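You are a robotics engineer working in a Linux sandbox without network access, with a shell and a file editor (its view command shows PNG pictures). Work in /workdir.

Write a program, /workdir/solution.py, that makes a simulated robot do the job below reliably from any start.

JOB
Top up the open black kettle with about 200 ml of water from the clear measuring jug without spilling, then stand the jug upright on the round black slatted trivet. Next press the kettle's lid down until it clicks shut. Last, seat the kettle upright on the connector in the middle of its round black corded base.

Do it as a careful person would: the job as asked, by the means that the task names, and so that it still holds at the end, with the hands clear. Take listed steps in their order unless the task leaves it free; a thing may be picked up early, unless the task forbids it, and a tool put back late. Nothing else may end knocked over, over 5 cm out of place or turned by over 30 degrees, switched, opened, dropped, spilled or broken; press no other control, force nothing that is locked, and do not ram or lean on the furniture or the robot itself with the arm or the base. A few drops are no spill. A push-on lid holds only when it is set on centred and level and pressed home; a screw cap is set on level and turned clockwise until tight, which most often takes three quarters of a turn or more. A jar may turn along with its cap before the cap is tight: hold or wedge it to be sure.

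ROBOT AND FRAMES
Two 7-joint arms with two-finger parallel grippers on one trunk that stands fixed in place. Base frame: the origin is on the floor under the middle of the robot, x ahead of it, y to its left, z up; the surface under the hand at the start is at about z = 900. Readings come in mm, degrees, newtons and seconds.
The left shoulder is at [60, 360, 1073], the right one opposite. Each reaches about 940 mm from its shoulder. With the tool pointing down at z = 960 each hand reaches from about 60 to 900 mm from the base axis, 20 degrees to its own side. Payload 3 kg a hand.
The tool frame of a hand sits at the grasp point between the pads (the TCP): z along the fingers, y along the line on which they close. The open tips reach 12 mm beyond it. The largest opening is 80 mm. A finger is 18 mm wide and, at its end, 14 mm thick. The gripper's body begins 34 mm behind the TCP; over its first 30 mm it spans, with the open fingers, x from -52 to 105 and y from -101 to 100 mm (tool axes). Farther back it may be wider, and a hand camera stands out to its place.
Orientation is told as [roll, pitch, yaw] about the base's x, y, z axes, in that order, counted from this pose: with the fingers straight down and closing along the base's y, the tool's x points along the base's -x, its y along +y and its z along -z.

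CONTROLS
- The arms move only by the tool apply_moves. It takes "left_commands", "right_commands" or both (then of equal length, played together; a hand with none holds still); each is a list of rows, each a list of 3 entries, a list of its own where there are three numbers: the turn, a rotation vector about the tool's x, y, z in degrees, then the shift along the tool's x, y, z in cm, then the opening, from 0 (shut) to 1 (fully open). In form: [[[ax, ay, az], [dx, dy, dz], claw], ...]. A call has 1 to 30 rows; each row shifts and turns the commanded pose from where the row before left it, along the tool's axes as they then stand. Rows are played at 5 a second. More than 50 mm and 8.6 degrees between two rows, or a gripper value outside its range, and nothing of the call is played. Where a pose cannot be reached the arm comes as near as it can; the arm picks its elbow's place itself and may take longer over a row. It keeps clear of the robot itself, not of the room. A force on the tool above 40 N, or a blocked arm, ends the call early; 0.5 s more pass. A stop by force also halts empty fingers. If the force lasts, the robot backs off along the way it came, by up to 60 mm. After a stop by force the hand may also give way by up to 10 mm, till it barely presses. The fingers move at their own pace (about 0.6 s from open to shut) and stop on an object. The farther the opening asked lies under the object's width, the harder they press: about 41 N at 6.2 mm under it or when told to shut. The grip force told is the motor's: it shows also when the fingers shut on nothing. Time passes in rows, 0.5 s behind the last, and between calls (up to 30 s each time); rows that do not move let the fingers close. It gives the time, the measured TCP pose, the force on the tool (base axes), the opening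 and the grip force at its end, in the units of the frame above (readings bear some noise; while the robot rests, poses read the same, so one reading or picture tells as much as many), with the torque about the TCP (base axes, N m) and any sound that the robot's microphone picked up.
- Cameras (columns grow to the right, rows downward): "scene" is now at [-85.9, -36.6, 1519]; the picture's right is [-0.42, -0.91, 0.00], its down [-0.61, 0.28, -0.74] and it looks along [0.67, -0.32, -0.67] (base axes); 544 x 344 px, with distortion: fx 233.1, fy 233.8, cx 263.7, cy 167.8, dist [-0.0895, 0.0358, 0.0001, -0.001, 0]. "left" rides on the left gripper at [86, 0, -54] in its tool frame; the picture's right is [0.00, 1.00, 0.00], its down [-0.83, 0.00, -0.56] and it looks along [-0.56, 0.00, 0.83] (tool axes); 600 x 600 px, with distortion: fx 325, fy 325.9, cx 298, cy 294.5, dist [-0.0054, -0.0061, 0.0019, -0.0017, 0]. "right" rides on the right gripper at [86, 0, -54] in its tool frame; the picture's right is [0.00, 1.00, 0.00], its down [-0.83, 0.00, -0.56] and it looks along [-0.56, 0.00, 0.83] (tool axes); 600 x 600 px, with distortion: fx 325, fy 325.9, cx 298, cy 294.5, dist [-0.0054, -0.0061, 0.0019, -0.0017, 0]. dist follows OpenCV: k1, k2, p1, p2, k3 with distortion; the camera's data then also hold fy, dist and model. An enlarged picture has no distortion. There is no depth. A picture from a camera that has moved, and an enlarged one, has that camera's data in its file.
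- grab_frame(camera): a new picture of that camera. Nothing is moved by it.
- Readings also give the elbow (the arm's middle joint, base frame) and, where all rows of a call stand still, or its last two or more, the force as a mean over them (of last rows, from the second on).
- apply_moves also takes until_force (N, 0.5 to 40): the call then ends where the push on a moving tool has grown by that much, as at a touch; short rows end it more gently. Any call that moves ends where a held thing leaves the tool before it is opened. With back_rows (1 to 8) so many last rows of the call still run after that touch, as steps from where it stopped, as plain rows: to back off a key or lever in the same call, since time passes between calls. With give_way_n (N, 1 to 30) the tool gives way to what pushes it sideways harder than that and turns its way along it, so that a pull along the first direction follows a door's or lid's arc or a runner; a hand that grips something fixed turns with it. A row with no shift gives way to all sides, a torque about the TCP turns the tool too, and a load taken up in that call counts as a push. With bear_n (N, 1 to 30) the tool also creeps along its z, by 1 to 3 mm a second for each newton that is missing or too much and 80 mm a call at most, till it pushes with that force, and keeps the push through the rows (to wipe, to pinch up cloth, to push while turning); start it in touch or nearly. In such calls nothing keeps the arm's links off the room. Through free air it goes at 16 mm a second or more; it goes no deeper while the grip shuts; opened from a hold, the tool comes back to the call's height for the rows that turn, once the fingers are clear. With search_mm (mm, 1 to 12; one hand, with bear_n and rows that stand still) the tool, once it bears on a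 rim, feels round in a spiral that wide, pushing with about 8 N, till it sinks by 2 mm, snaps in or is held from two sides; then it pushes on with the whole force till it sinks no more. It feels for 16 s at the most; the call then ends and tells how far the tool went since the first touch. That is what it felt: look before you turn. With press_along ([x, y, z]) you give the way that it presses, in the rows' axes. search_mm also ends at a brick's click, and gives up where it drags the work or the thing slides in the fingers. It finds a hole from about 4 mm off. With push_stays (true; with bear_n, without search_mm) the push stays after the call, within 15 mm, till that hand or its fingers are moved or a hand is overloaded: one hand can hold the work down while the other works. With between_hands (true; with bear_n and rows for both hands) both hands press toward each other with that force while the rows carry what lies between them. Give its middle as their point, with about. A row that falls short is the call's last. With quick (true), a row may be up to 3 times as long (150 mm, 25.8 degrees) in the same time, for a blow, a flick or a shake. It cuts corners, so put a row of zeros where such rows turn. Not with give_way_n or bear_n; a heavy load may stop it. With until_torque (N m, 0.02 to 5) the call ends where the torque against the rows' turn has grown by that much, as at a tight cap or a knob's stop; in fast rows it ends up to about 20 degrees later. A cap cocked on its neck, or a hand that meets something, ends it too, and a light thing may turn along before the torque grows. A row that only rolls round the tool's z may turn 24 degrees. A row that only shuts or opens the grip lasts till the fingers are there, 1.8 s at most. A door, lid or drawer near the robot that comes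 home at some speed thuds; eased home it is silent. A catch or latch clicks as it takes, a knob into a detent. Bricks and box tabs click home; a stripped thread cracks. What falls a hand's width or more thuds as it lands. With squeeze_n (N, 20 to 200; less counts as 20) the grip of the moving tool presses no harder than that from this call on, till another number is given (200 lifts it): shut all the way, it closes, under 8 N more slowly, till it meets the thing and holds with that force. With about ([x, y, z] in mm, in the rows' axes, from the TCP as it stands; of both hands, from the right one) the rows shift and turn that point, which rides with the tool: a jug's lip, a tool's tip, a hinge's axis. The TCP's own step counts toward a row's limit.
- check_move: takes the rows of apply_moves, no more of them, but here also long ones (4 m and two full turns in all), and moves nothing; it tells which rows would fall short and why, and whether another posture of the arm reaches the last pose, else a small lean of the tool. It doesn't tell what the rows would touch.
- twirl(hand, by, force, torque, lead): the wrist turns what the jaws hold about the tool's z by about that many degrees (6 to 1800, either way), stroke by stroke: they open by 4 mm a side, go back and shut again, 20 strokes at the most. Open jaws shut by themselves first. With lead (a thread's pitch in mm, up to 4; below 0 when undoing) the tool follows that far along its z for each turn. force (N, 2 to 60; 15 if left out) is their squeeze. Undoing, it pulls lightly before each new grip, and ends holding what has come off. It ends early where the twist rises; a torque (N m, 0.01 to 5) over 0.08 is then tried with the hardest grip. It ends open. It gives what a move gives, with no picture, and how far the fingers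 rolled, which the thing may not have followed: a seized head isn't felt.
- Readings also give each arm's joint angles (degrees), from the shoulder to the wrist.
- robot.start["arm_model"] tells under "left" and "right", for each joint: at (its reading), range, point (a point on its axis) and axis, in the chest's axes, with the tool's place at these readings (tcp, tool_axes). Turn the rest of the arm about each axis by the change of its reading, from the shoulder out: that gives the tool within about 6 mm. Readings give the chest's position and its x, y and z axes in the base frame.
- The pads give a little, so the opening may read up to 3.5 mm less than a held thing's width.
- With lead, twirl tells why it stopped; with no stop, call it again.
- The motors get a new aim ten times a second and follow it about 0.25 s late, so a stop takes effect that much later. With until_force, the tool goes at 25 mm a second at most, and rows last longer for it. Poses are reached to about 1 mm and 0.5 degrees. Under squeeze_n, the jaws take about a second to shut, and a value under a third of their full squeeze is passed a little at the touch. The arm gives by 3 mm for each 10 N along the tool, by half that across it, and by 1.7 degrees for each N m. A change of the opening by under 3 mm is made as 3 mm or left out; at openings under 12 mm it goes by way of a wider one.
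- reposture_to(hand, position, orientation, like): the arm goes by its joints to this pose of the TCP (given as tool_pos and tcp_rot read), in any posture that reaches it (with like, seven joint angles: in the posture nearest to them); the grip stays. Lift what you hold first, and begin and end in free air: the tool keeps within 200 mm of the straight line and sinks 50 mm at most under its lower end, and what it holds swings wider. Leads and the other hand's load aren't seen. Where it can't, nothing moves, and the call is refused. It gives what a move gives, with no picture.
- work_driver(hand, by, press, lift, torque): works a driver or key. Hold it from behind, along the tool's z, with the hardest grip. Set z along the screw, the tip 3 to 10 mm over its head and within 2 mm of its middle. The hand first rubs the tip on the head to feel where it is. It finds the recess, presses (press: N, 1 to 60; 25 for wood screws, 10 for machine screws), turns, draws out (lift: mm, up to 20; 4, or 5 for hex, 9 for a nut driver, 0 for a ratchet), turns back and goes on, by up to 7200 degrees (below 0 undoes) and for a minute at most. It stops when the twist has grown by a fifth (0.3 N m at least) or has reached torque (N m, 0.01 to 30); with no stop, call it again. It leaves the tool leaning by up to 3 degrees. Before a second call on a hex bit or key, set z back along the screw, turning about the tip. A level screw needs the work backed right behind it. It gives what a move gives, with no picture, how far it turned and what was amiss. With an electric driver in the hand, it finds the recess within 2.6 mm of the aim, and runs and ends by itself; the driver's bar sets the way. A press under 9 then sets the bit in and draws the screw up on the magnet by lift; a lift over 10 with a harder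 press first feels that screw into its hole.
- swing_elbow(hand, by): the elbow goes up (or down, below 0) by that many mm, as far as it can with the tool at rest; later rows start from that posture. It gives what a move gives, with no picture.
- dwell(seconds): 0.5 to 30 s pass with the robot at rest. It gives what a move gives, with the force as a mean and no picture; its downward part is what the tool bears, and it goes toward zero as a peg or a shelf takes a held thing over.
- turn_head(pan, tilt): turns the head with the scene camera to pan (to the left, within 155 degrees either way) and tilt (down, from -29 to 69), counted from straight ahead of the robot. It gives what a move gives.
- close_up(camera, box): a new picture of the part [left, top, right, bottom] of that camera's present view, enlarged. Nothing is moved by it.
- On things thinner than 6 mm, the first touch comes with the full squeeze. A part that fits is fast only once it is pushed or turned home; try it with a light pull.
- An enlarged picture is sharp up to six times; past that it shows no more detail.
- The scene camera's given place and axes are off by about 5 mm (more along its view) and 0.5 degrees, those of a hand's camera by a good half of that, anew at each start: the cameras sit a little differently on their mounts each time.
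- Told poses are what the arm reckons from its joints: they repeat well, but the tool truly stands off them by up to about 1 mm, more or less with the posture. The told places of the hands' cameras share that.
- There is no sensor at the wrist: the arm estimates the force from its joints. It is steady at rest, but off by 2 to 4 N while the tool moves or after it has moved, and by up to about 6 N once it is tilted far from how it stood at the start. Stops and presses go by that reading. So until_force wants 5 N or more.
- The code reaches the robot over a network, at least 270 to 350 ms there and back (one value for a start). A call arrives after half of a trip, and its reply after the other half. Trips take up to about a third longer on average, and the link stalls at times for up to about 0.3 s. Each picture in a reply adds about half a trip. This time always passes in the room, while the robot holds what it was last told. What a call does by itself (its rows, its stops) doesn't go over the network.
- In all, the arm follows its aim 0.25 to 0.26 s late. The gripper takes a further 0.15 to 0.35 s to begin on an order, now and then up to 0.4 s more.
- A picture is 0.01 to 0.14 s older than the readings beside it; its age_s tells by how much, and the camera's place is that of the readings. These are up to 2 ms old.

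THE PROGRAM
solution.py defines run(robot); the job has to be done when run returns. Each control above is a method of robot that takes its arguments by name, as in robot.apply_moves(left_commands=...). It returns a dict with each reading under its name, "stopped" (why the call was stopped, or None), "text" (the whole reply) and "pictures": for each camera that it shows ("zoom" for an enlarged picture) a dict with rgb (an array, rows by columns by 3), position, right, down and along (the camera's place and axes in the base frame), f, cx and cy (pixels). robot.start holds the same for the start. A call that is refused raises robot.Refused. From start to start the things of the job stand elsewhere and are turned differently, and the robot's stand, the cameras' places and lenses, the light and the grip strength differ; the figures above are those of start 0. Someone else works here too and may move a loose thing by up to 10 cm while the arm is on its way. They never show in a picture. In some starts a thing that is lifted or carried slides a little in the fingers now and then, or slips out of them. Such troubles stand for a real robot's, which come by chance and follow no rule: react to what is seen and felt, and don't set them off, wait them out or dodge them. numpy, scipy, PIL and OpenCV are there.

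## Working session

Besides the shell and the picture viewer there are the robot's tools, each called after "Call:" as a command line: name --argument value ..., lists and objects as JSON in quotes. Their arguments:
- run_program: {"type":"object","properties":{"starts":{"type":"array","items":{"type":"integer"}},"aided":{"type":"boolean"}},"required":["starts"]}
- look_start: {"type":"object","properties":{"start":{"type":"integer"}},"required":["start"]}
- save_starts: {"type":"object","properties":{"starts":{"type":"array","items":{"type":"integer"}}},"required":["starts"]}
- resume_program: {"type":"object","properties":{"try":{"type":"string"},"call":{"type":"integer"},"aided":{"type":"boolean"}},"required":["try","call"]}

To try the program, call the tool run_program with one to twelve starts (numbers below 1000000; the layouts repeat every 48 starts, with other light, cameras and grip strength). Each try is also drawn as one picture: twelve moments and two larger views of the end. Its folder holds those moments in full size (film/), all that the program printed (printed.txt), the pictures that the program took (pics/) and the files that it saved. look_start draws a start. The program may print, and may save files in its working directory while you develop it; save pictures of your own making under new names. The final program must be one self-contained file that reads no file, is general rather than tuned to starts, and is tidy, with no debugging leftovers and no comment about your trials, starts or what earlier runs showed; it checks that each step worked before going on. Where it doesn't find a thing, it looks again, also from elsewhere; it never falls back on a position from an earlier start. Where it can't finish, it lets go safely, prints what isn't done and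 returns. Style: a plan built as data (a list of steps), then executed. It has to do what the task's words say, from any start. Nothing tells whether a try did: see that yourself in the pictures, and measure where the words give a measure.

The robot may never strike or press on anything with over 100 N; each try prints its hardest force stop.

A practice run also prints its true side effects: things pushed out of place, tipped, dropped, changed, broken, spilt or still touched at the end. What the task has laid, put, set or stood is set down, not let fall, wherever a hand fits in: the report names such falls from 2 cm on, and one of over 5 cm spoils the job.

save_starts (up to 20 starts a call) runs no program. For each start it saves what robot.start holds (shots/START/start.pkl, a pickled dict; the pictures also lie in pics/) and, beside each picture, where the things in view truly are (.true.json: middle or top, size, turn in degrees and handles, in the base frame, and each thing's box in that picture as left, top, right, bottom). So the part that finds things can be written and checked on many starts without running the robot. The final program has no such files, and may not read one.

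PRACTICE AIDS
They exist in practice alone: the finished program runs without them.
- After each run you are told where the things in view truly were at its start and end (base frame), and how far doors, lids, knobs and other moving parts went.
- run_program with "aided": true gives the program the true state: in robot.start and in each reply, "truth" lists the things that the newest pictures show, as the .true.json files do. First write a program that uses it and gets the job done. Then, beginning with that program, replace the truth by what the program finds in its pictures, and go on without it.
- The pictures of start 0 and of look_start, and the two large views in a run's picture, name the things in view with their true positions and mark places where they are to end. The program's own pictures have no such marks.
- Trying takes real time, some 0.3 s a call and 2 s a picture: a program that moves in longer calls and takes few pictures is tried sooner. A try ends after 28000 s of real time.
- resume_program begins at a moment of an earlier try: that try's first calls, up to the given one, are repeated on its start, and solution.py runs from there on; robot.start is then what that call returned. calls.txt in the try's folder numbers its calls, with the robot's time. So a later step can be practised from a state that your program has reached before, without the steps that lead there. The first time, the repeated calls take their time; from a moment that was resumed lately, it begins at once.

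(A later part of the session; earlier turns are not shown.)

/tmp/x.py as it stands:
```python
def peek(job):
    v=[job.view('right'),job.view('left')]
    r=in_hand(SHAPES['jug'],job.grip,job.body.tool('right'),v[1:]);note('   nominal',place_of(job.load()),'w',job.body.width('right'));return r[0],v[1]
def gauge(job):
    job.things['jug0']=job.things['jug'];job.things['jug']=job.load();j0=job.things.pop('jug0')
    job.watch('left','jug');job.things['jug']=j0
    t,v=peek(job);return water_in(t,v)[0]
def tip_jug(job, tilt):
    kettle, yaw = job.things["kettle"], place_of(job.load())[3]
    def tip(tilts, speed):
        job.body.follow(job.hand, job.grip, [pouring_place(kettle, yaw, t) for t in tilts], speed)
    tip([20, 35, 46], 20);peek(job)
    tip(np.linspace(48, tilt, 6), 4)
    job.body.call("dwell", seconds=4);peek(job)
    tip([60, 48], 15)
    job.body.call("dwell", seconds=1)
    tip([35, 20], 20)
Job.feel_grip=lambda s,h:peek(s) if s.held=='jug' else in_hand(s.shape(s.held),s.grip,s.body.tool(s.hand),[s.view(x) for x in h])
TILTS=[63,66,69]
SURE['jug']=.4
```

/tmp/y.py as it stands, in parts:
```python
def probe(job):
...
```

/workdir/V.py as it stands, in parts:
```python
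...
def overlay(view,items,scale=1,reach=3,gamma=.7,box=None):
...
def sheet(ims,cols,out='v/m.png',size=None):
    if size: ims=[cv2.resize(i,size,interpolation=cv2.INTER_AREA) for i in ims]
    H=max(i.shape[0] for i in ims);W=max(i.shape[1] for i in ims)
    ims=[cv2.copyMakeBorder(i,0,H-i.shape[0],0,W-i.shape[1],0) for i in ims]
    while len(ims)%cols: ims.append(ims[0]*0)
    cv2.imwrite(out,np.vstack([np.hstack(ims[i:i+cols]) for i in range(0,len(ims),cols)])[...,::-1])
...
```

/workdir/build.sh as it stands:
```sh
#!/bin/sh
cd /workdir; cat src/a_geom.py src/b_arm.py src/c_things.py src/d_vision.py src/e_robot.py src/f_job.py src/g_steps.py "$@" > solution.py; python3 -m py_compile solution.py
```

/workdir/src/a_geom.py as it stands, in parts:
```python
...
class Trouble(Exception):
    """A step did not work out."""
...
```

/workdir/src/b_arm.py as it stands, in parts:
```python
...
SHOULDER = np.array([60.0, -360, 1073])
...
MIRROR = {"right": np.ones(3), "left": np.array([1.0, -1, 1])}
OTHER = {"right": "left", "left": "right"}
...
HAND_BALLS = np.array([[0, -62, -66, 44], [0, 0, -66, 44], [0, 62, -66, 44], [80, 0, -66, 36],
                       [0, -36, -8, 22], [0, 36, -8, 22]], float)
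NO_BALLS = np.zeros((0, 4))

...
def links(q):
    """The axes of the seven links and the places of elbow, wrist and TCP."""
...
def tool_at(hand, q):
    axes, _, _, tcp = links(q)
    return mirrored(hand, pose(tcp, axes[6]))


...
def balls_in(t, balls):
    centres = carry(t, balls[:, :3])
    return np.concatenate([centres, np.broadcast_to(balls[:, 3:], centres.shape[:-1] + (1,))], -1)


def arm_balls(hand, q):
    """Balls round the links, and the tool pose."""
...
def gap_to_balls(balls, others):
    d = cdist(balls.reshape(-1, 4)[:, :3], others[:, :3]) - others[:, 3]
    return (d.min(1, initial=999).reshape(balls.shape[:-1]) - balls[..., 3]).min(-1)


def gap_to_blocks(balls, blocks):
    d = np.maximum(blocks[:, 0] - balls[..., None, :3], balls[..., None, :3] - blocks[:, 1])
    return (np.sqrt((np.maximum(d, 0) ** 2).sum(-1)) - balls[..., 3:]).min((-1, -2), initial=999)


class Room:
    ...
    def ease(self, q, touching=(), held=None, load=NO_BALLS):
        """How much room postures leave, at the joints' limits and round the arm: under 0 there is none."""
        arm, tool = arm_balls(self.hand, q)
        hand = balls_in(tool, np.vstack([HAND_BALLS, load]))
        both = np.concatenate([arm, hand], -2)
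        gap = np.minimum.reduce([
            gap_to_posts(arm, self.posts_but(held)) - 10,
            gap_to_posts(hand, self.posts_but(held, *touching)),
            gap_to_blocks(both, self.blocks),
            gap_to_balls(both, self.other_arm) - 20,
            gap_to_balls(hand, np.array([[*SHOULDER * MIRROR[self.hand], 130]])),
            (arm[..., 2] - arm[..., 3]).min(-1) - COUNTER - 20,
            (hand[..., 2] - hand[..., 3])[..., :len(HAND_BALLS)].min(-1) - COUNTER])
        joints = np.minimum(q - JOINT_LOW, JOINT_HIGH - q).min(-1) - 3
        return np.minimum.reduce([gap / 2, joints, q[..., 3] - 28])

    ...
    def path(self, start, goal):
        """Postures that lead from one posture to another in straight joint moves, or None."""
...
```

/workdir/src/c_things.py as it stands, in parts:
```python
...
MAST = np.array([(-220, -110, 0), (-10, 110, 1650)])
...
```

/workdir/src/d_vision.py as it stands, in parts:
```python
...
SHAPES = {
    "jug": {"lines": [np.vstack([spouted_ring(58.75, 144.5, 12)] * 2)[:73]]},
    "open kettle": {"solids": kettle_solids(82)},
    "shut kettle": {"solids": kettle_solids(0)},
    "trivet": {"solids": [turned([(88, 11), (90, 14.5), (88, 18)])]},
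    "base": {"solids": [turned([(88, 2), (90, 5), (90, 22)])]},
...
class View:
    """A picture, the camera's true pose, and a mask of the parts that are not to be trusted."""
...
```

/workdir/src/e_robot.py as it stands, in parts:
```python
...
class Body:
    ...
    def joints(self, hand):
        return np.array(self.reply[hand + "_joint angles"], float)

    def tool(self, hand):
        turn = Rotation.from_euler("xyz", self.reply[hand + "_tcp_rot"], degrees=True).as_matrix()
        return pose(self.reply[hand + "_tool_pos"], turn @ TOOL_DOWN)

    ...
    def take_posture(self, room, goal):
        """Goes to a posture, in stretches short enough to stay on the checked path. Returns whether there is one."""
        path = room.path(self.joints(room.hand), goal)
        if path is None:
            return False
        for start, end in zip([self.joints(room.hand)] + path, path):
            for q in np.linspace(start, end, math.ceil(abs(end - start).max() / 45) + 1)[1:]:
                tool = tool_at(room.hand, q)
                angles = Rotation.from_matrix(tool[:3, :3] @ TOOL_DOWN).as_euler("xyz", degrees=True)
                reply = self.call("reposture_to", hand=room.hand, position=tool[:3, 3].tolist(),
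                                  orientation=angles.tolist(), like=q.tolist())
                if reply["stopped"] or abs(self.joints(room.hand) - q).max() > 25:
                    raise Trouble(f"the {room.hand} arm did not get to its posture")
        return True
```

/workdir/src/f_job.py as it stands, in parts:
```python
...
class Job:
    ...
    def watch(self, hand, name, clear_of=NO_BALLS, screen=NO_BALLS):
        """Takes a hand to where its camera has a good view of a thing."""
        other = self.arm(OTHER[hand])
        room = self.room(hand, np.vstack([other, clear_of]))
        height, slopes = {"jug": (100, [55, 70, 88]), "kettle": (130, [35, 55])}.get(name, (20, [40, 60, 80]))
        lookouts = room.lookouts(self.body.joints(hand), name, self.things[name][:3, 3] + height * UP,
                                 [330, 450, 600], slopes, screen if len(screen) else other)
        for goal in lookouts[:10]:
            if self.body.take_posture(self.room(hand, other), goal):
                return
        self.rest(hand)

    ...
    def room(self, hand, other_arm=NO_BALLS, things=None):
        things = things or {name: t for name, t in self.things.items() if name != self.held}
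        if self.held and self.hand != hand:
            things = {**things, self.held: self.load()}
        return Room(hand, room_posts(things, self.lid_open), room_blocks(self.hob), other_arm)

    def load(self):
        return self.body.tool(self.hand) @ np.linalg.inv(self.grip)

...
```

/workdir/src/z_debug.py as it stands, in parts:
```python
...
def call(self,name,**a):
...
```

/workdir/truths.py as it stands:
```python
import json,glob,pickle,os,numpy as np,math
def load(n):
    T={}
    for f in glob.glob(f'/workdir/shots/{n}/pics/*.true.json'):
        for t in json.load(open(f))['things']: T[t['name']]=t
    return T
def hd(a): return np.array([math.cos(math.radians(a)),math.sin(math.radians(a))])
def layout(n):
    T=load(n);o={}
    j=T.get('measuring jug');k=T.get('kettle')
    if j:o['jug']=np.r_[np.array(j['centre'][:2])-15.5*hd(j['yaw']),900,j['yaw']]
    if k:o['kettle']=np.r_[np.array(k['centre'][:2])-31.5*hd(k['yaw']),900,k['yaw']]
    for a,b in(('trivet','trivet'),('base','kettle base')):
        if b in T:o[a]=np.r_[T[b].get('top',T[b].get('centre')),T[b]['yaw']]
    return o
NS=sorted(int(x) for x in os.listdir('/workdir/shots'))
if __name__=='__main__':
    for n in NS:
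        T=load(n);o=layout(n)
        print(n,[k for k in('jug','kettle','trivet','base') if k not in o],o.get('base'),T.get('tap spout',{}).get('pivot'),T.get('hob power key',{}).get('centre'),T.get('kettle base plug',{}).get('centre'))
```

```bash
cd /workdir; cat > /tmp/pa.py <<'E'
import pickle,numpy as np,collections
np.set_printoptions(suppress=True,precision=0,linewidth=200)
D=pickle.load(open('runs/018_start5/probe.pkl','rb'))
print(len(D))
c=collections.Counter(str(d[6])[:160] for d in D);print(c)
for d in D:
    h,q0,q1,oq,gap,r,t=d
    if r is None or abs(r-q1).max()>6: print(h,'gap %.0f'%gap,'ref' if r is None else (r-q1),q0,q1)
g=np.array([d[4] for d in D]);bad=np.array([d[5] is None for d in D])
for a in range(40,240,20): m=(g>=a)&(g<a+20);print(a,m.sum(),bad[m].sum())
E
python3 /tmp/pa.py
```

```text
234
Counter({'': 214, 'reposture_to was refused: it found no way there; nothing moved': 20})
left gap 130 [-6.  0.  6. -0.  0.  0. -0.] [ 16. -11.  11.  74.  10. 128.  32.] [ 51.  -3.  10.  70. -19.  93.  46.]
left gap 99 [ 10.  -0. -10.   0.   0.  -0.  -0.] [ 45.  -3.  16.  69. -19.  93.  46.] [ 35.   1.  26.  70. -22.  82.  24.]
left gap 162 [-15.  -1.  14.  -0.   1.  -1.   0.] [  4.  -1.  60.  68. -92.  66.  69.] [ 26.  -1.  54.  74. -93.  85.  59.]
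left gap 136 ref [ 11.  -2.  68.  74. -92.  85.  60.] [  -1.  -23.   40.  108. -127.   81.   91.]
left gap 138 [ 3. -3. -7.  0.  4. -2. -1.] [-57. -19.  72.  91. -75. 110.  59.] [-72. -22. 112.  61. -65. 140.  83.]
left gap 146 [ 13.  -0. -13.  -0.  -0.   0.   0.] [-70. -25. 106.  61. -62. 138.  82.] [-105.    1.  143.   86.  -22.  104.   73.]
left gap 152 [ 12.   1. -11.   0.  -3.  -0.   2.] [-49. -20.  92.  73. -17.  52.  35.] [-57.   2. 128.  79.   7.  19.  59.]
left gap 202 [ 1.  1.  1. -1.  6. -0. -7.] [-45.   2. 117.  80.   4.  18.  61.] [-41.  21. 104.  83.  13. -17.  81.]
left gap 96 [ 5. -1. -8. -0.  2. -0. -1.] [ 14.  31.  27.  39. -19. 131. 103.] [ 23.  14.  49.  50. -19. 132.  77.]
left gap 138 [ 28.  -0. -28.  -0.   1.  -0.  -1.] [ 24.   0.  14.  70. -19. 118.  25.] [  5.   1.  51.  67. -39. 108.  12.]
left gap 83 [ 28.  11. -30.  -2.  14.   4.  24.] [-10.   4.  55. 104. -21. 146. -52.] [-32. -11.  89. 133. -26. 165. -89.]
left gap 68 [-6.  1.  5. -0.  1. -1.  1.] [  57.  -32.  -10.  129.  -99.  116. -177.] [  92.  -17.  -35.  115. -131.   78. -172.]
left gap 172 [-7.  4.  4. -0.  3. -3.  0.] [  86.  -16.  -29.  115. -129.   76. -171.] [ 109.  -18.  -65.  106.  -98.  106. -150.]
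left gap 210 [ 13.  -0. -13.   0.   0.  -0.  -0.] [  33.    6.   -8.   98. -128.  101.  -88.] [  -5.    1.   28.  105. -128.  119. -120.]
right gap 137 [-5.  0.  6. -0. -0.  0.  0.] [  66.   21.    3.   54.  -29.  154. -137.] [  54.    7.  -13.   60.  -17.  149. -127.]
right gap 60 ref [  17.   -9.   22.   48.   -6.  146. -134.] [ -22.    6.   49.   63.    1.  110. -138.]
left gap 134 [-6. -0.  6. -0. -0.  1.  0.] [  80.   31.   -1.  100.  -56.  128. -175.] [  96.    4.  -40.  109.  -61.   91. -155.]
left gap 62 ref [  90.    3.  -34.  109.  -61.   91. -154.] [  69.   27.    2.   73.  -99.  103. -188.]
right gap 143 [-25.  22.  -1.   3.  13. -10. -23.] [  64.  -49.  -39.  114.  -46.  107. -129.] [ 100.  -59.  -49.   93.  -30.  134. -118.]
left gap 62 ref [  85.   11.  -10.   84.  -72.  117. -175.] [  67.   38.  -13.   56.  -83.  120. -140.]
right gap 72 [-31.  27. -18.   6.  22. -23. -27.] [111. -62. -76.  98. -34. 144. -91.] [139. -74. -37.  81. -53. 149. -60.]
left gap 176 [-12.   0.  12.  -0.  -0.   0.   0.] [  85.   11.  -10.   84.  -72.  117. -175.] [  98.    1.  -18.  118.  -73.  101. -164.]
left gap 117 [-16.  -0.  16.   0.   0.  -0.   0.] [  55.   -8.   -7.   95.  -84.  138. -119.] [  82.   -0.  -37.   59.  -82.  134. -127.]
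right gap 164 [-5.  4. -2. -0.  7. -4.  0.] [136. -10. -78.  45. -72. 114. -90.] [ 125.  -30.  -56.   66. -103.  115.  -92.]
left gap 124 ref [  66.   -0.  -21.   59.  -82.  134. -126.] [  71.   -5.  -19.   89.  -95.  142. -155.]
right gap 187 ref [121. -27. -58.  66. -96. 111. -92.] [ 132.  -21.  -90.   67. -101.   83. -120.]
left gap 89 ref [  31.    7.   16.   71.  -48.  138. -116.] [ 54.  28. -16.  61. -77. 159. -94.]
right gap 76 [-6.  5. -0.  1.  6. -5. -3.] [111. -25. -69.  79. -96.  80. -96.] [113. -46. -53.  96. -59.  87. -68.]
left gap 65 [-15.  -0.  15.   0.   0.  -0.  -0.] [  28.    4.   58.   67.  -52.   83. -102.] [  27.    0.   30.   98.  -27.   66. -132.]
left gap 147 [ 9. -0. -9.  0.  0. -0. -0.] [  12.  -14.   36.  117.  -29.   27. -102.] [  14.    2.   61.  131.  -58.   55. -122.]
right gap 103 [-8.  1.  7.  0.  4. -0. -3.] [ 103.  -12. -114.   89.  -44.   24.   31.] [ 126.   13. -151.  127.   -5.   38.   55.]
right gap 219 [  8.  12. -19.  -4.  39.   8. -23.] [  44.  -31. -102.  109.   28.    9.   94.] [   9.  -51. -101.   72.   17.    7.   96.]
left gap 45 ref [  50.   22.   39.   97. -123.  109.  -96.] [  51.   33.   40.   85. -150.   78. -103.]
left gap 95 ref [  50.   22.   39.   97. -123.  109.  -96.] [  38.   41.   58.  102. -139.  128.  -87.]
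right gap 156 [ -1.  12. -12.   2.  19. -10.  -5.] [ 34. -85. -89.  62. -68.   5.  84.] [ 56. -88. -82.  79. -77.  30.  88.]
left gap 82 ref [  39.   26.   53.   99. -108.   71. -132.] [  42.   27.   52.  101. -100.   59. -147.]
right gap 153 [ -8.  22.  -8.   4.  31. -18. -15.] [ 55. -76. -94.  81. -58.  20.  83.] [ 53. -88. -69. 113. -78.  32.  85.]
left gap 97 ref [  39.   26.   52.   99. -108.   71. -132.] [  46.   47.   51.   75.  -93.   52. -166.]
right gap 152 ref [ 45. -66. -77. 117. -47.  14.  70.] [ 44. -88. -37. 128. -42. -18.  38.]
left gap 84 ref [  39.   26.   52.   99. -108.   71. -132.] [  67.   50.   25.   68. -116.   96. -107.]
right gap 153 [ -4.  14.  -7.   3.  27.  -9. -15.] [ 45. -66. -77. 117. -47.  14.  70.] [ 51. -87. -72.  99. -61.  25.  95.]
left gap 49 ref [  39.   26.   52.   99. -108.   71. -132.] [  36.   41.   65.   93. -132.   53. -115.]
right gap 155 [-10.  26. -14.   4.  46. -13. -25.] [ 46. -74. -79. 102. -33.  16.  80.] [ 56. -87. -64.  95. -56.  42.  87.]
right gap 137 [ -9.  47. -42.  -8. 130.  39. -70.] [ 47. -61. -78.  98. -10.  29.  62.] [  8. -87. -63.  83. -13. -10.  53.]
left gap 178 [  9. -24. -30.  -3.  19. -15.  16.] [  44.   39.   52.   86. -112.   90. -143.] [  17.   61.   91.   83. -144.   57. -109.]
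left gap 61 ref [  26.   37.   61.   79. -126.   42.  -93.] [  47.   53.   61.   71. -119.   75.  -66.]
left gap 129 [ -2. -13.  -8.   1.  14. -11.  -2.] [  26.   37.   61.   79. -126.   42.  -93.] [  11.   51.  100.   97.  -93.   17. -122.]
right gap 170 [-3. 13. -5.  2.  2.  9. 11.] [  13.  -36. -103.   93.  113.   -5.  -14.] [-13. -56. -79. 102. 129.  22. -17.]
left gap 210 [ -7. -24. -11.  -4.   4. -21.  15.] [   8.   38.   92.   98.  -80.    6. -123.] [   0.   66.  111.  110.  -92.   -3. -147.]
right gap 126 [  2.  11. -19.   3.   8.   4.  13.] [ -41.  -51. -121.   75.  147.   -2.   17.] [-24. -78. -98.  47. 151.  20.  11.]
left gap 62 ref [   6.   35.   71.  118. -148.  -16. -113.] [  24.   53.   60.  104. -113.   -5. -141.]
left gap 78 ref [   6.   35.   71.  118. -148.  -16. -113.] [  22.   61.   73.   87. -135.   -6. -109.]
left gap 107 ref [  -4.   11.   70.  138. -118.    4. -114.] [   7.   26.   82.  109. -120.   28. -131.]
left gap 81 ref [  -4.   11.   70.  138. -118.    4. -114.] [   5.   25.   72.  120. -123.   -7.  -95.]
left gap 110 ref [ -6.  41. 103. 133. -80. 122. -97.] [  21.   31.   71.  122. -111.  136.  -77.]
40 20 3
60 27 5
80 23 6
100 23 2
120 29 2
140 30 1
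160 21 0
180 25 1
200 20 0
220 15 0
```

```bash
cd /workdir; cat > /tmp/pa.py <<'E'
exec(open('V.py').read())
np.set_printoptions(suppress=True,precision=0,linewidth=220)
D=pickle.load(open('runs/018_start5/probe.pkl','rb'))
names=['up1','up2','elb','f1','f2','f3','wr','fl','hb','h1','h2','h3','cam','t1','t2']
def allb(h,q):
    a,t=arm_balls(h,q);return np.concatenate([a,balls_in(t,HAND_BALLS)],-2)
rows=[]
for h,q0,q1,oq,gap,r,t in D:
    qs=np.linspace(q0,q1,12);B=allb(h,qs);O=allb(OTHER[h],oq)
    d=np.linalg.norm(B[:,:,None,:3]-O[:,:3],axis=-1)-B[:,:,None,3]-O[:,3]
    k=np.unravel_index(d.argmin(),d.shape);ke=np.unravel_index(d[-1].argmin(),d[-1].shape)
    m=gap_to_blocks(B[:,2:],np.array([MAST])).min()
    sh=min(gap_to_balls(B[:,2:],np.array([[*SHOULDER*MIRROR[OTHER[h]],100]])))
    rows.append((r is None,d.min(),d[-1].min(),m,sh))
    if r is None: print(h,'path %.0f'%d.min(),k[0],names[k[1]],names[k[2]],'end %.0f'%d[-1].min(),names[ke[0]],names[ke[1]],'mast %.0f'%m,'osh %.0f'%sh,'tool',tool_at(h,q1)[:3,3],'elb',B[-1,2,:3],q1)
R=np.array(rows)
for a in range(0,240,20): m=(R[:,1]>=a)&(R[:,1]<a+20);print(a,m.sum(),R[m,0].sum())
E
python3 /tmp/pa.py
```

```text
left path 109 7 fl elb end 136 fl f1 mast 29 osh 371 tool [ 458.   85. 1620.] elb [  -5.  306. 1389.] [  -1.  -23.   40.  108. -127.   81.   91.]
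right path 60 11 up1 wr end 60 up1 wr mast 120 osh 558 tool [ 538. -144. 1404.] elb [ 164. -335. 1382.] [ -22.    6.   49.   63.    1.  110. -138.]
left path 62 11 wr t2 end 62 wr t2 mast 57 osh 170 tool [ 480. -186. 1363.] elb [ 133.  157. 1318.] [  69.   27.    2.   73.  -99.  103. -188.]
left path 62 11 fl fl end 62 fl fl mast 51 osh 226 tool [ 558.  -50. 1338.] elb [ 179.  130. 1272.] [  67.   38.  -13.   56.  -83.  120. -140.]
left path 121 9 wr wr end 124 wr wr mast 141 osh 459 tool [ 420.  234. 1516.] elb [ 101.  321. 1395.] [  71.   -5.  -19.   89.  -95.  142. -155.]
right path 164 1 wr wr end 187 fl fl mast 259 osh 627 tool [ 696. -325. 1582.] elb [ 198. -390. 1367.] [ 132.  -21.  -90.   67. -101.   83. -120.]
left path 86 8 wr fl end 89 wr wr mast 142 osh 424 tool [ 470.  170. 1390.] elb [ 208.  198. 1315.] [ 54.  28. -16.  61. -77. 159. -94.]
left path 44 9 fl up1 end 45 fl up1 mast 59 osh -5 tool [ 307. -405. 1304.] elb [ 163.  151. 1302.] [  51.   33.   40.   85. -150.   78. -103.]
left path 95 10 wr up1 end 95 wr up1 mast 59 osh -34 tool [ 343. -244. 1209.] elb [ 207.  159. 1284.] [  38.   41.   58.  102. -139.  128.  -87.]
left path 82 11 cam up1 end 82 cam up1 mast 51 osh -59 tool [ 213. -362. 1126.] elb [ 156.  187. 1333.] [  42.   27.   52.  101. -100.   59. -147.]
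left path 97 10 fl up1 end 97 fl up1 mast 71 osh -10 tool [ 266. -450. 1092.] elb [ 199.  122. 1249.] [  46.   47.   51.   75.  -93.   52. -166.]
right path 117 0 up1 fl end 152 up1 fl mast 415 osh 806 tool [ 200. -650. 1643.] elb [-129. -615. 1150.] [ 44. -88. -37. 128. -42. -18.  38.]
left path 84 11 fl up1 end 84 fl up1 mast 62 osh -60 tool [ 371. -379. 1127.] elb [ 142.   80. 1219.] [  67.   50.   25.   68. -116.   96. -107.]
left path 49 11 h3 up1 end 49 h3 up1 mast 70 osh -57 tool [ 179. -430. 1171.] elb [ 205.  164. 1290.] [  36.   41.   65.   93. -132.   53. -115.]
left path 61 11 fl up1 end 61 fl up1 mast 115 osh -18 tool [ 289. -449. 1152.] elb [ 195.  108. 1231.] [  47.   53.   61.   71. -119.   75.  -66.]
left path 58 9 cam up1 end 62 cam up1 mast 53 osh -69 tool [ 103. -333. 1003.] elb [ 286.  183. 1229.] [  24.   53.   60.  104. -113.   -5. -141.]
left path 67 8 h3 up1 end 78 h3 up1 mast 55 osh -48 tool [ 157. -383. 1134.] elb [ 299.  180. 1204.] [  22.   61.   73.   87. -135.   -6. -109.]
left path 69 10 h3 up1 end 70 h3 up1 mast 42 osh -11 tool [ 163. -336. 1205.] elb [ 200.  260. 1351.] [   7.   26.   82.  109. -120.   28. -131.]
left path 81 11 h3 up1 end 81 h3 up1 mast 51 osh 15 tool [ 113. -240. 1071.] elb [ 210.  269. 1349.] [   5.   25.   72.  120. -123.   -7.  -95.]
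left path 110 11 wr up1 end 110 wr up1 mast 30 osh 40 tool [ 341.  -98. 1160.] elb [ 207.  221. 1330.] [  21.   31.   71.  122. -111.  136.  -77.]
0 0 0.0
20 5 0.0
40 39 4.0
60 48 5.0
80 30 6.0
100 31 3.0
120 33 1.0
140 18 0.0
160 13 1.0
180 13 0.0
200 4 0.0
220 0 0.0
```

```bash
cd /workdir; python3 - <<'E'
import re
def sub(f,a,b):
    s=open(f).read();assert s.count(a)==1,(f,a,s.count(a));open(f,'w').write(s.replace(a,b))
sub('src/b_arm.py',"NO_BALLS = np.zeros((0, 4))","CHEST_BALLS = np.array([[60, y, 1073, 130] for y in range(-360, 361, 120)], float)\nNO_BALLS = np.zeros((0, 4))")
sub('src/b_arm.py',"gap_to_balls(hand, np.array([[*SHOULDER * MIRROR[self.hand], 130]])),","gap_to_balls(hand, CHEST_BALLS),")
sub('src/e_robot.py','''"""Goes to a posture, in stretches short enough to stay on the checked path. Returns whether there is one."""''','''"""Goes to a posture, in stretches short enough to stay on the checked path. Returns whether it got there."""''')
sub('src/e_robot.py','''                reply = self.call("reposture_to", hand=room.hand, position=tool[:3, 3].tolist(),
                                  orientation=angles.tolist(), like=q.tolist())
                if reply["stopped"] or abs(self.joints(room.hand) - q).max() > 25:
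                    raise Trouble(f"the {room.hand} arm did not get to its posture")
        return True''','''                try:
                    reply = self.call("reposture_to", hand=room.hand, position=tool[:3, 3].tolist(),
                                      orientation=angles.tolist(), like=q.tolist())
                except Trouble:
                    return False
                if reply["stopped"]:
                    raise Trouble(f"the {room.hand} arm was stopped: {reply['stopped']}")
                if math.dist(links(self.joints(room.hand))[1], links(q)[1]) > 80:
                    return False
        return True''')
sub('src/f_job.py','''        room = self.room(hand, np.vstack([other, clear_of]))''','''        room = self.room(hand, np.vstack([other + [0, 0, 0, 50], clear_of]))''')
E
./build.sh src/z_debug.py /tmp/x.py
```

```text
(no output)
```

Call:
run_program --starts '[5]' --aided true

```text
start 5: the program ran to its end; ended at 36 s after 14 calls; force stops 0; side effects: none; picture: runs/019_start5/film.png
truly, at the start (base frame, mm): measuring jug middle [402.0, -338.0, 972.0], turned -21.0 degrees; kettle middle [500.0, 138.0, 998.0], turned -63.0 degrees; trivet top [703.0, -244.0, 918.0], turned 86.0 degrees; kettle lid middle [511.0, 119.0, 1156.0], turned to 81.8 degrees (shut 0.0, open 82.0); kettle base top [939.0, 284.0, 917.0], turned 93.0 degrees
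truly, at the end (base frame, mm): measuring jug middle [402.0, -338.0, 972.0], turned -21.0 degrees; kettle middle [500.0, 138.0, 998.0], turned -63.0 degrees; kettle lid middle [511.0, 119.0, 1156.0], turned to 81.8 degrees (shut 0.0, open 82.0); kettle base top [939.0, 284.0, 917.0], turned 93.0 degrees; hob power key middle [574.0, -440.0, 905.0], slid to -0.0 (shut 0.0, open 2.0); trivet middle [703.0, -244.0, 909.0], turned 86.0 degrees; slotted turner middle [433.0, -620.0, 916.0], turned 0.0 degrees; top drawer unit drawer middle [590.0, -100.0, 777.0], slid to 0.0 (shut 0.0, open 635.0); kettle switch middle [425.0, 73.0, 922.0], turned to 0.0 degrees (shut 0.0, open 14.0); whisk middle [390.0, -700.0, 926.0], turned 0.0 degrees; shallow casserole pan middle [835.0, -558.0, 934.0], turned -90.0 degrees
truly, parts that move: kettle lid turns from 0 (shut) to 82 (open) degrees: 81.8 at the start, 81.8 to 81.8 on the way, 81.8 at the end; hob power key slides from 0 (shut) to 2 (open) mm: -0 at the start, -0 to -0 on the way, -0 at the end; minus key slides from 0 (shut) to 2 (open) mm: -0 at the start, -0 to -0 on the way, -0 at the end; plus key slides from 0 (shut) to 2 (open) mm: -0 at the start, -0 to -0 on the way, -0 at the end; left zone key slides from 0 (shut) to 2 (open) mm: -0 at the start, -0 to -0 on the way, -0 at the end; top drawer unit drawer slides from 0 (shut) to 635 (open) mm: 0 at the start, 0 to 0 on the way, 0 at the end; kettle switch turns from 0 (shut) to 14 (open) degrees: 0 at the start, 0 to 0 on the way, 0 at the end
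pour 200 ml into the kettle: the jug is not where it was
```

```bash
cd /workdir; cat runs/019_start5/log.txt; cat > dv.py <<'E'
# usage: dv.py run idx... : overlays of kept views
exec(open('/workdir/V.py').read())
def views_of(rec):
    o=[]
    for d in rec[2]:
        v=View.__new__(View);v.__dict__.update(d);v.rgb=cv2.imdecode(d['rgb'],1).astype(np.float32);v.light=v.rgb.max(2);v.clear=cv2.imdecode(d['clear'],0);o.append(v)
    return o
def data(run): return pickle.load(open(glob.glob(f'/workdir/runs/{run}*/data.pkl')[0],'rb'))
if __name__=='__main__':
    D=data(sys.argv[1]);ims=[]
    for i in sys.argv[2:]:
        r=D[int(i)]
        ims+=[overlay(v,[(SHAPES[r[1]],r[3])]) for v in views_of(r)]
    sheet(ims,min(len(ims),3 if len(ims)!=4 else 2))
E
python3 dv.py 019 -1
```

```text
== find the jug, kettle, trivet and base t 0.0 call 0
  search hob [ 551.3 -398.9    0. ] 0.79 182 | [ 668.8 -398.8    0. ] 0.51 169 err 
     #0 call 6
  search open kettle [484.8 167.1 -62.7] 0.95 331 | [504.2 174.9 -73.1] 0.57 337 err [-0.9  1.   0.3]
     #1 call 6
  search jug [ 388.  -331.9  -20.8] 0.97 69 | [ 388.  -331.9  -20.9] 0.97 69 err [0.5 0.5 0.2]
     #2 call 6
  search trivet [ 702.7 -242.5   -0. ] 0.99 108 | [928.6 282.8  -0. ] 0.83 70 err [-0.3  1.5 -0. ]
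     #3 call 6
  search base [936.8 285.4   0. ] 0.95 73 | [ 706.3 -242.1    0. ] 0.66 112 err [-2.2  1.4  0. ]
     #4 call 6
== bring jug and kettle within reach t 3.0 call 6
  approach jug 1.0s ('right', [74.5, 0.0, 131.0], [-0.4, -0.9, -0.0], 'ease 12.5 cost 2.9', [647.0, -219.0, 918.0, 92.0, 0.0])
== pour 200 ml into the kettle t 3.0 call 6
  approach jug 1.1s ('right', [74.5, 0.0, 131.0], [-0.4, -0.9, -0.0], 'ease 12.5 cost 2.9', [647.0, -219.0, 918.0, 92.0, 0.0])
   ! refused reposture_to posture_to was refused: it found no way there; nothing moved left [ 15.5 -11.3  11.2  73.8   9.5 127.8  31.5] -> [ 18.3   7.8  13.1  64.7  42.  107.9  37. ] [ 444.4  -36.2 1422.3] other [  23.4   35.3   -3.    93.2  -33.9  135.6 -117.7]
  watch left jug [ 291.  -84. 1445.] 3.0s
  search jug [ 287.  -347.6 -102.3] 0.38 103 | [ 388.5 -332.6  -40. ] 0.36 128 err [-100.5  -15.1  -81.3]
     #5 call 13
TROUBLE the jug is not where it was call 13
end t 34.9
```

View /workdir/v/m.png

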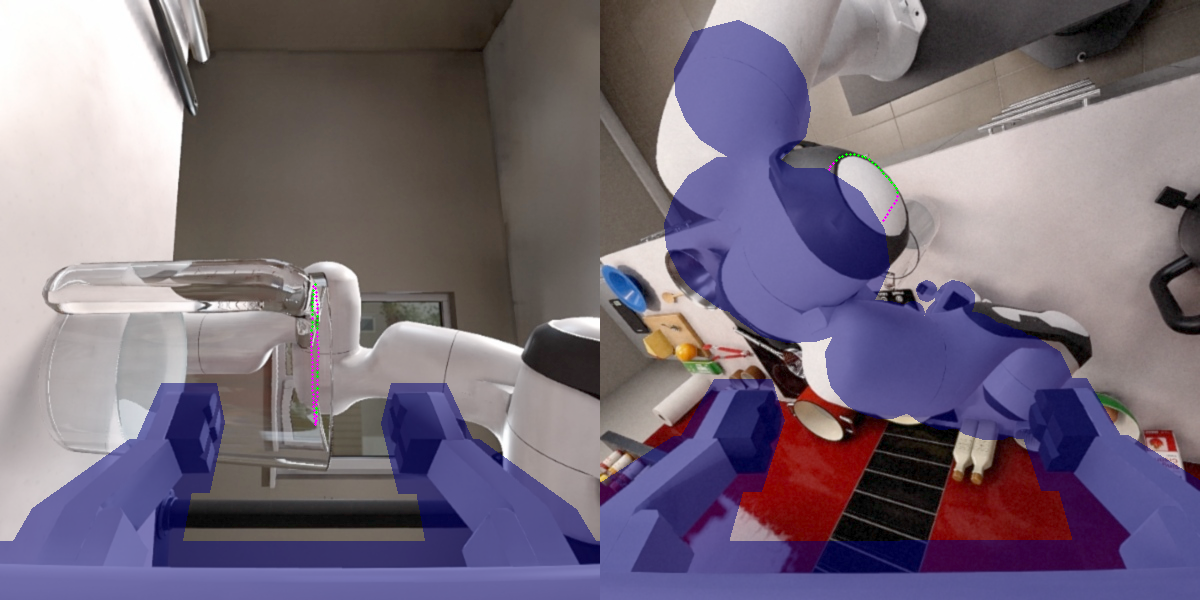

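```bash
cd /workdir; grep -v '#' runs/015_start2/log.txt | cut -c1-190 | sed -n 1,90p; grep -n "POURING_GRIPS =" runs/015_start2/solution.py; cat runs/015_start2/printed.txt
```

```text
== find the jug, kettle, trivet and base t 0.0 call 0
  search hob [ 502.6 -401.     0. ] 0.80 176 | [ 614.4 -401.2    0. ] 0.58 166 err 
  search open kettle [ 431.9  192.5 -145.8] 0.83 215 | [ 436.   186.5 -149.4] 0.60 237 err [-0.2  0.9  0.2]
  search jug [ 426.5 -387.3   88.5] 0.76 66 | [ 426.5 -387.6  120. ] 0.66 65 err [2.1 1.2 0.5]
  search trivet [ 532.7 -109.6   -0. ] 1.00 141 | [879.2 294.    0. ] 0.80 82 err [ 0.7  0.4 -0. ]
  search base [ 532.5 -110.2    0. ] 0.84 145 | [886.8 297.2   0. ] 0.85 85 err [-354.5 -408.2    0. ]
== bring jug and kettle within reach t 3.2 call 6
  approach jug 0.9s ('right', [77.0, 0.0, 129.0], [-0.6, 0.0, -0.8], 'ease 6.0 cost 3.5', [539.0, -76.0, 967.0, 79.0, 0.0])
== pour 200 ml into the kettle t 3.2 call 6
  approach jug 0.9s ('right', [77.0, 0.0, 129.0], [-0.6, 0.0, -0.8], 'ease 6.0 cost 3.5', [539.0, -76.0, 967.0, 79.0, 0.0])
  watch left jug [ 467.  -59. 1399.] 3.8s
  search jug [ 425.6 -387.9   80.1] 0.65 186 | [ 425.5 -387.8  136. ] 0.63 183 err [ 1.1  0.6 -7.9]
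  took jug 21.9 28.3
  in_hand jug [ 429.  -356.7  927.2   80.    12.5] roll 0.7 0.77 282 moved [ 1.4  0.1  1.6  0.5 12.5  0.6] true [ 426.3 -373.3  910.    80.    13. ]
  in_hand jug [ 431.2 -341.1  918.6   80.7    6.3] roll 0.0 0.63 266 moved [ 1.2 -1.2 -0.4 -0.4  5.9  0.7] true [ 430.3 -349.3  909.    80.     7. ]
  water 260 0.29
  watch left kettle [ 563.  314. 1208.] 6.6s
  advanced [ 539.1   62.9 1104.2  -56.    20.1] [15. 15. 17. 77. 29. 90. 88.] w 21.9
  search open kettle [ 433.7  192.5 -146.2] 0.91 256 | [ 434.3  192.4 -169.5] 0.52 268 err [ 1.6  0.9 -0.2]
  in_hand jug [ 549.7   42.6 1107.   -57.1   50.3] roll 0.1 0.74 247 moved [ 0.8  0.5 -0.6  0.2  4.6 -0.8] true [ 515.6   93.  1053.   -57.    52. ]
  in_hand jug [ 547.1   48.9 1126.8  -56.2   63.4] roll -0.1 0.78 247 moved [ 0.3  0.  -0.  -0.2 -0.5 -0.2] true [ 506.6  109.  1065.   -57.    65. ]
  advanced [ 426.9 -387.3  939.7  -75.6   -0. ] [-16.  -1. -18. 125.  36. 102.  35.] w 21.9
  in_hand jug [ 430.2 -398.9  934.5  -76.2    5.1] roll 0.2 0.71 232 moved [-0.7  0.6  0.5  0.6  5.1 -0.2] true [ 428.3 -393.   926.   -76.     6. ]
  in_hand jug [ 429.1 -398.3  933.9  -76.1   -0.2] roll -0.2 0.66 232 moved [-0.2  0.1 -0.6 -0.1 -0.3 -0.2] true [ 430.3 -400.   931.   -76.     1. ]
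  water 161 0.25
  watch left kettle [ 564.  314. 1208.] 4.8s
  advanced [ 538.    61.7 1102.2  -56.2   20.3] [10. 16. 20. 80. 37. 90. 84.] w 21.9
  search open kettle [ 433.7  192.7 -146.3] 0.89 256 | [ 434.   192.  -115.1] 0.50 253 err [ 1.6  1.1 -0.3]
  in_hand jug [ 552.9   41.6 1108.5  -55.9   51. ] roll 0.2 0.78 216 moved [1.7 0.3 0.5 0.2 5.1 0.2] true [ 517.1   91.7 1053.   -55.    53. ]
  in_hand jug [ 546.7   48.2 1137.8  -58.7   68.2] roll 0.8 0.77 216 moved [-0.5  0.8  0.5  0.8  0.2 -0.3] true [ 503.1  111.7 1072.   -55.    70. ]
  advanced [ 424.8 -387.4  940.2  -76.2   -0. ] [-22.   5. -13. 122.  39. 111.  33.] w 21.9
  in_hand jug [ 426.8 -396.9  934.9  -76.     4.2] roll -0.2 0.65 204 moved [ 0.2  0.2 -0.2 -0.2  4.2  0. ] true [ 426. -393.  926.  -75.    6.]
  in_hand jug [ 428.5 -399.5  932.   -75.8    1.4] roll 0.4 0.66 199 moved [ 1.1 -0.1 -0.8 -0.2  1.5  0.3] true [ 428. -401.  925.  -75.    4.]
  water 69 0.21
  watch left kettle [ 564.  314. 1208.] 4.0s
  advanced [ 536.8   62.  1100.9  -56.5   20.1] [ 6. 17. 22. 82. 46. 91. 82.] w 21.9
  search open kettle [ 433.6  192.2 -146.6] 0.88 260 | [ 433.8  191.4 -113.9] 0.54 254 err [1.2 2.  0.4]
  in_hand jug [ 550.2   41.  1109.9  -56.3   51.2] roll 0.1 0.74 190 moved [-1.1 -0.1  1.6  0.3  5.1 -0.3] true [ 514.9   92.5 1053.   -54.    52. ]
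  in_hand jug [ 545.6   48.5 1145.1  -57.2   71.9] roll 0.3 0.77 190 moved [ 0.2  0.3  0.   0.3 -0.4  0. ] true [ 500.5  113.2 1076.   -52.    73. ]
  advanced [ 426.3 -388.7  939.2  -76.2    0.3] [-27.  11. -10. 119.  43. 118.  31.] w 21.9
  in_hand jug [ 426.3 -391.5  935.5  -75.8    1.8] roll 0.0 0.65 186 moved [ 1.5  0.1 -1.3 -0.3  1.6 -0.1] true [ 426. -392.  929.  -75.    4.]
  in_hand jug [ 427.9 -405.2  931.9  -75.7    5.2] roll -0.3 0.53 178 moved [-2.5  0.1  2.5 -0.3  5.4 -0.4] true [ 426. -393.  931.  -75.    2.]
  water 161 0.14
  watch left kettle [ 564.  314. 1208.] 3.6s
  advanced [ 536.8   59.9 1100.9  -56.6   20.2] [ 2. 18. 25. 85. 56. 92. 77.] w 21.9
  search open kettle [ 433.5  190.2 -148.1] 0.90 258 | [ 433.5  189.1 -111.5] 0.54 258 err [ 1.8  1.5 -0.1]
  in_hand jug [ 541.    57.1 1099.8  -57.2   42.7] roll 0.7 0.70 183 moved [ 0.7 -0.2 -0.6  0.3 -3.1  0.6] true [ 510.1  101.7 1050.   -55.    43. ]
  in_hand jug [ 544.8   47.6 1152.   -56.6   74.3] roll 0.1 0.71 184 moved [ 0.5  0.2 -0.3  0.1 -0.6 -0.2] true [ 498.2  114.  1082.   -51.    75. ]
  advanced [ 424.  -387.8  939.9  -77.    -0.2] [-29.  12.  -9. 119.  45. 120.  32.] w 21.9
  in_hand jug [ 424.9 -392.6  936.8  -76.8    2.1] roll -0.3 0.62 179 moved [ 0.2  0.1 -0.4 -0.1  2.3 -0. ] true [ 425. -392.  929.  -75.    4.]
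  in_hand jug [ 427.4 -394.1  936.9  -77.2    0.8] roll 0.6 0.67 179 moved [-0.7  0.1  0.7  0.4  0.7  0.3] true [ 425. -394.  931.  -75.    2.]
  water 38 0.11
== stand the jug on the trivet t 269.5 call 94
  watch left trivet [ 645.   86. 1034.] 5.7s
  advanced [ 532.  -109.2  957.7  -96.9   -0.1] [-14.  -4.  11. 140.  89.  85.  44.] w 21.9
  search trivet [ 533.5 -108.8    0. ] 0.86 117 | [ 503.5 -160.5   -0. ] 0.40 101 err [1.5 1.2 0. ]
  in_hand jug [ 532.7 -117.   955.3  -97.1    2.9] roll 0.7 0.61 173 moved [-1.2  0.1  0.7  0.3  3.1  0.5] true [ 530.4 -109.6  953.   -95.     2. ]
  search jug [ 532.2 -100.5 -118.8] 0.46 113 | [ 532.2 -100.5  -40.5] 0.43 114 err [  1.8   2.  -23.8]
TROUBLE the jug is not where it was call 103
end t 288.0
tilt 64 63.38
fill 259.50782881264684 160.67454841022234
tilt 68 68.25
fill 259.50782881264684 68.96173355159073
tilt 72 71.87
fill 259.50782881264684 160.67454841022234
tilt 75 74.26
fill 259.50782881264684 37.878290793061026
stand the jug on the trivet: the jug is not where it was
```

```bash
cd /workdir; cat toff.py; python3 - <<'E'
import numpy as np
# remaining volume for tilt, plane through lip (or knee)
z=np.arange(3.5,145,.25);u=np.linspace(-1,1,401)
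def V(th,lx,lz):
    r=47.5+.069*z;x=r[:,None]*u;w=2*r[:,None]*np.sqrt(1-u**2)
    t=np.radians(th);h=(x-lx)*np.sin(t)+(z[:,None]-lz)*np.cos(t)
    return (w*(h<0)*r[:,None]*(u[1]-u[0])).sum()*.25/1000
for lip in((-71,145),(-57.5,145),(-56,123),(-65,145)): print(lip,[ (t,round(V(t,*lip))) for t in(50,55,58,60,62,63.4,64.8,66,68.3,69.7,72,75)])
E
```

```text
import time,sys,json
for f in('a_geom','b_arm','c_things','d_vision','e_robot','f_job','g_steps'): exec(open(f'/workdir/src/{f}.py').read())
from truths import layout,NS
np.set_printoptions(suppress=True,precision=0,linewidth=200)
H=json.load(open('hobs.json'))
def job_of(n):
    j=Job(type('R',(),{'start':{}}));j.things={k:pose_at([v[0],v[1],900,v[3],0]) for k,v in layout(n).items()};j.hob=np.array(H[str(n)]);return j
def simslide(j,name):
    a=j.approach(name,["left","right"],SLIDING_GRIPS[name],lambda g:sliding_legs(name,j.hob,g),0)
    if a is None: j.log+=f' {name}:NONE';raise Trouble
    p=a.route.ways[2][-1];j.things[name]=pose_at(p);j.log+=f' {name}:{a.hand[0]}{[i for i,g in enumerate(SLIDING_GRIPS[name]) if g is a.grip][0]} e{a.route.ease:.0f}{p[[0,1,3]]}'
Job.slide=simslide;Job.look_at=lambda s,n:None
if __name__=='__main__':
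  for n in ([int(x) for x in sys.argv[1:]] or NS):
    j=job_of(n);j.log='';t=time.time()
    try:
        arrange_for_pouring(j);a=j.for_pouring(j.things);j.log+=' POUR %s'%(a and round(a.route.ease))
        if a: j.things['jug']=pose_at(a.route.ways[-1][0])
        j.lid_open=False;arrange_for_seating(j);a=j.for_seating();j.log+=' SEAT %s'%(a and round(a.route.ease))
    except Trouble: pass
    print(n,j.log,'%.0fs'%(time.time()-t),flush=True)
(-71, 145) [(50, 464), (55, 345), (58, 278), (60, 236), (62, 197), (63.4, 172), (64.8, 148), (66, 128), (68.3, 94), (69.7, 75), (72, 49), (75, 21)]
(-57.5, 145) [(50, 603), (55, 495), (58, 427), (60, 383), (62, 339), (63.4, 310), (64.8, 282), (66, 259), (68.3, 215), (69.7, 191), (72, 152), (75, 106)]
(-56, 123) [(50, 429), (55, 341), (58, 290), (60, 259), (62, 228), (63.4, 208), (64.8, 189), (66, 173), (68.3, 143), (69.7, 126), (72, 101), (75, 70)]
(-65, 145) [(50, 525), (55, 409), (58, 340), (60, 297), (62, 256), (63.4, 228), (64.8, 202), (66, 180), (68.3, 141), (69.7, 119), (72, 86), (75, 50)]
```

```bash
cd /workdir; grep -n "pinch_grip\|GRIPS" runs/015_start2/solution.py | head; python3 dv.py 015 -1 2 5 7
```

```text
352:def pinch_grip(x, z, pitch, turned):
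363:POURING_GRIP = pinch_grip(77, 129, 35, False)
364:CARRYING_GRIPS = [side_grip(angle) for angle in (-55, 55, -70, 70)]
365:SLIDING_GRIPS = {
366:    "jug": [pinch_grip(x, 129, pitch, turned) for x, pitch in ((79, 0), (77, 35)) for turned in (False, True)],
367:    "kettle": CARRYING_GRIPS[:2] + [pinch_grip(115, 168, 45, True), pinch_grip(110, 173, 25, True)],
966:        return self.approach("kettle", ["left"], CARRYING_GRIPS, lambda grip: seating_legs(self.things, grip), HOVER,
1039:        approach = self.approach(name, ["left", "right"], SLIDING_GRIPS[name],
```

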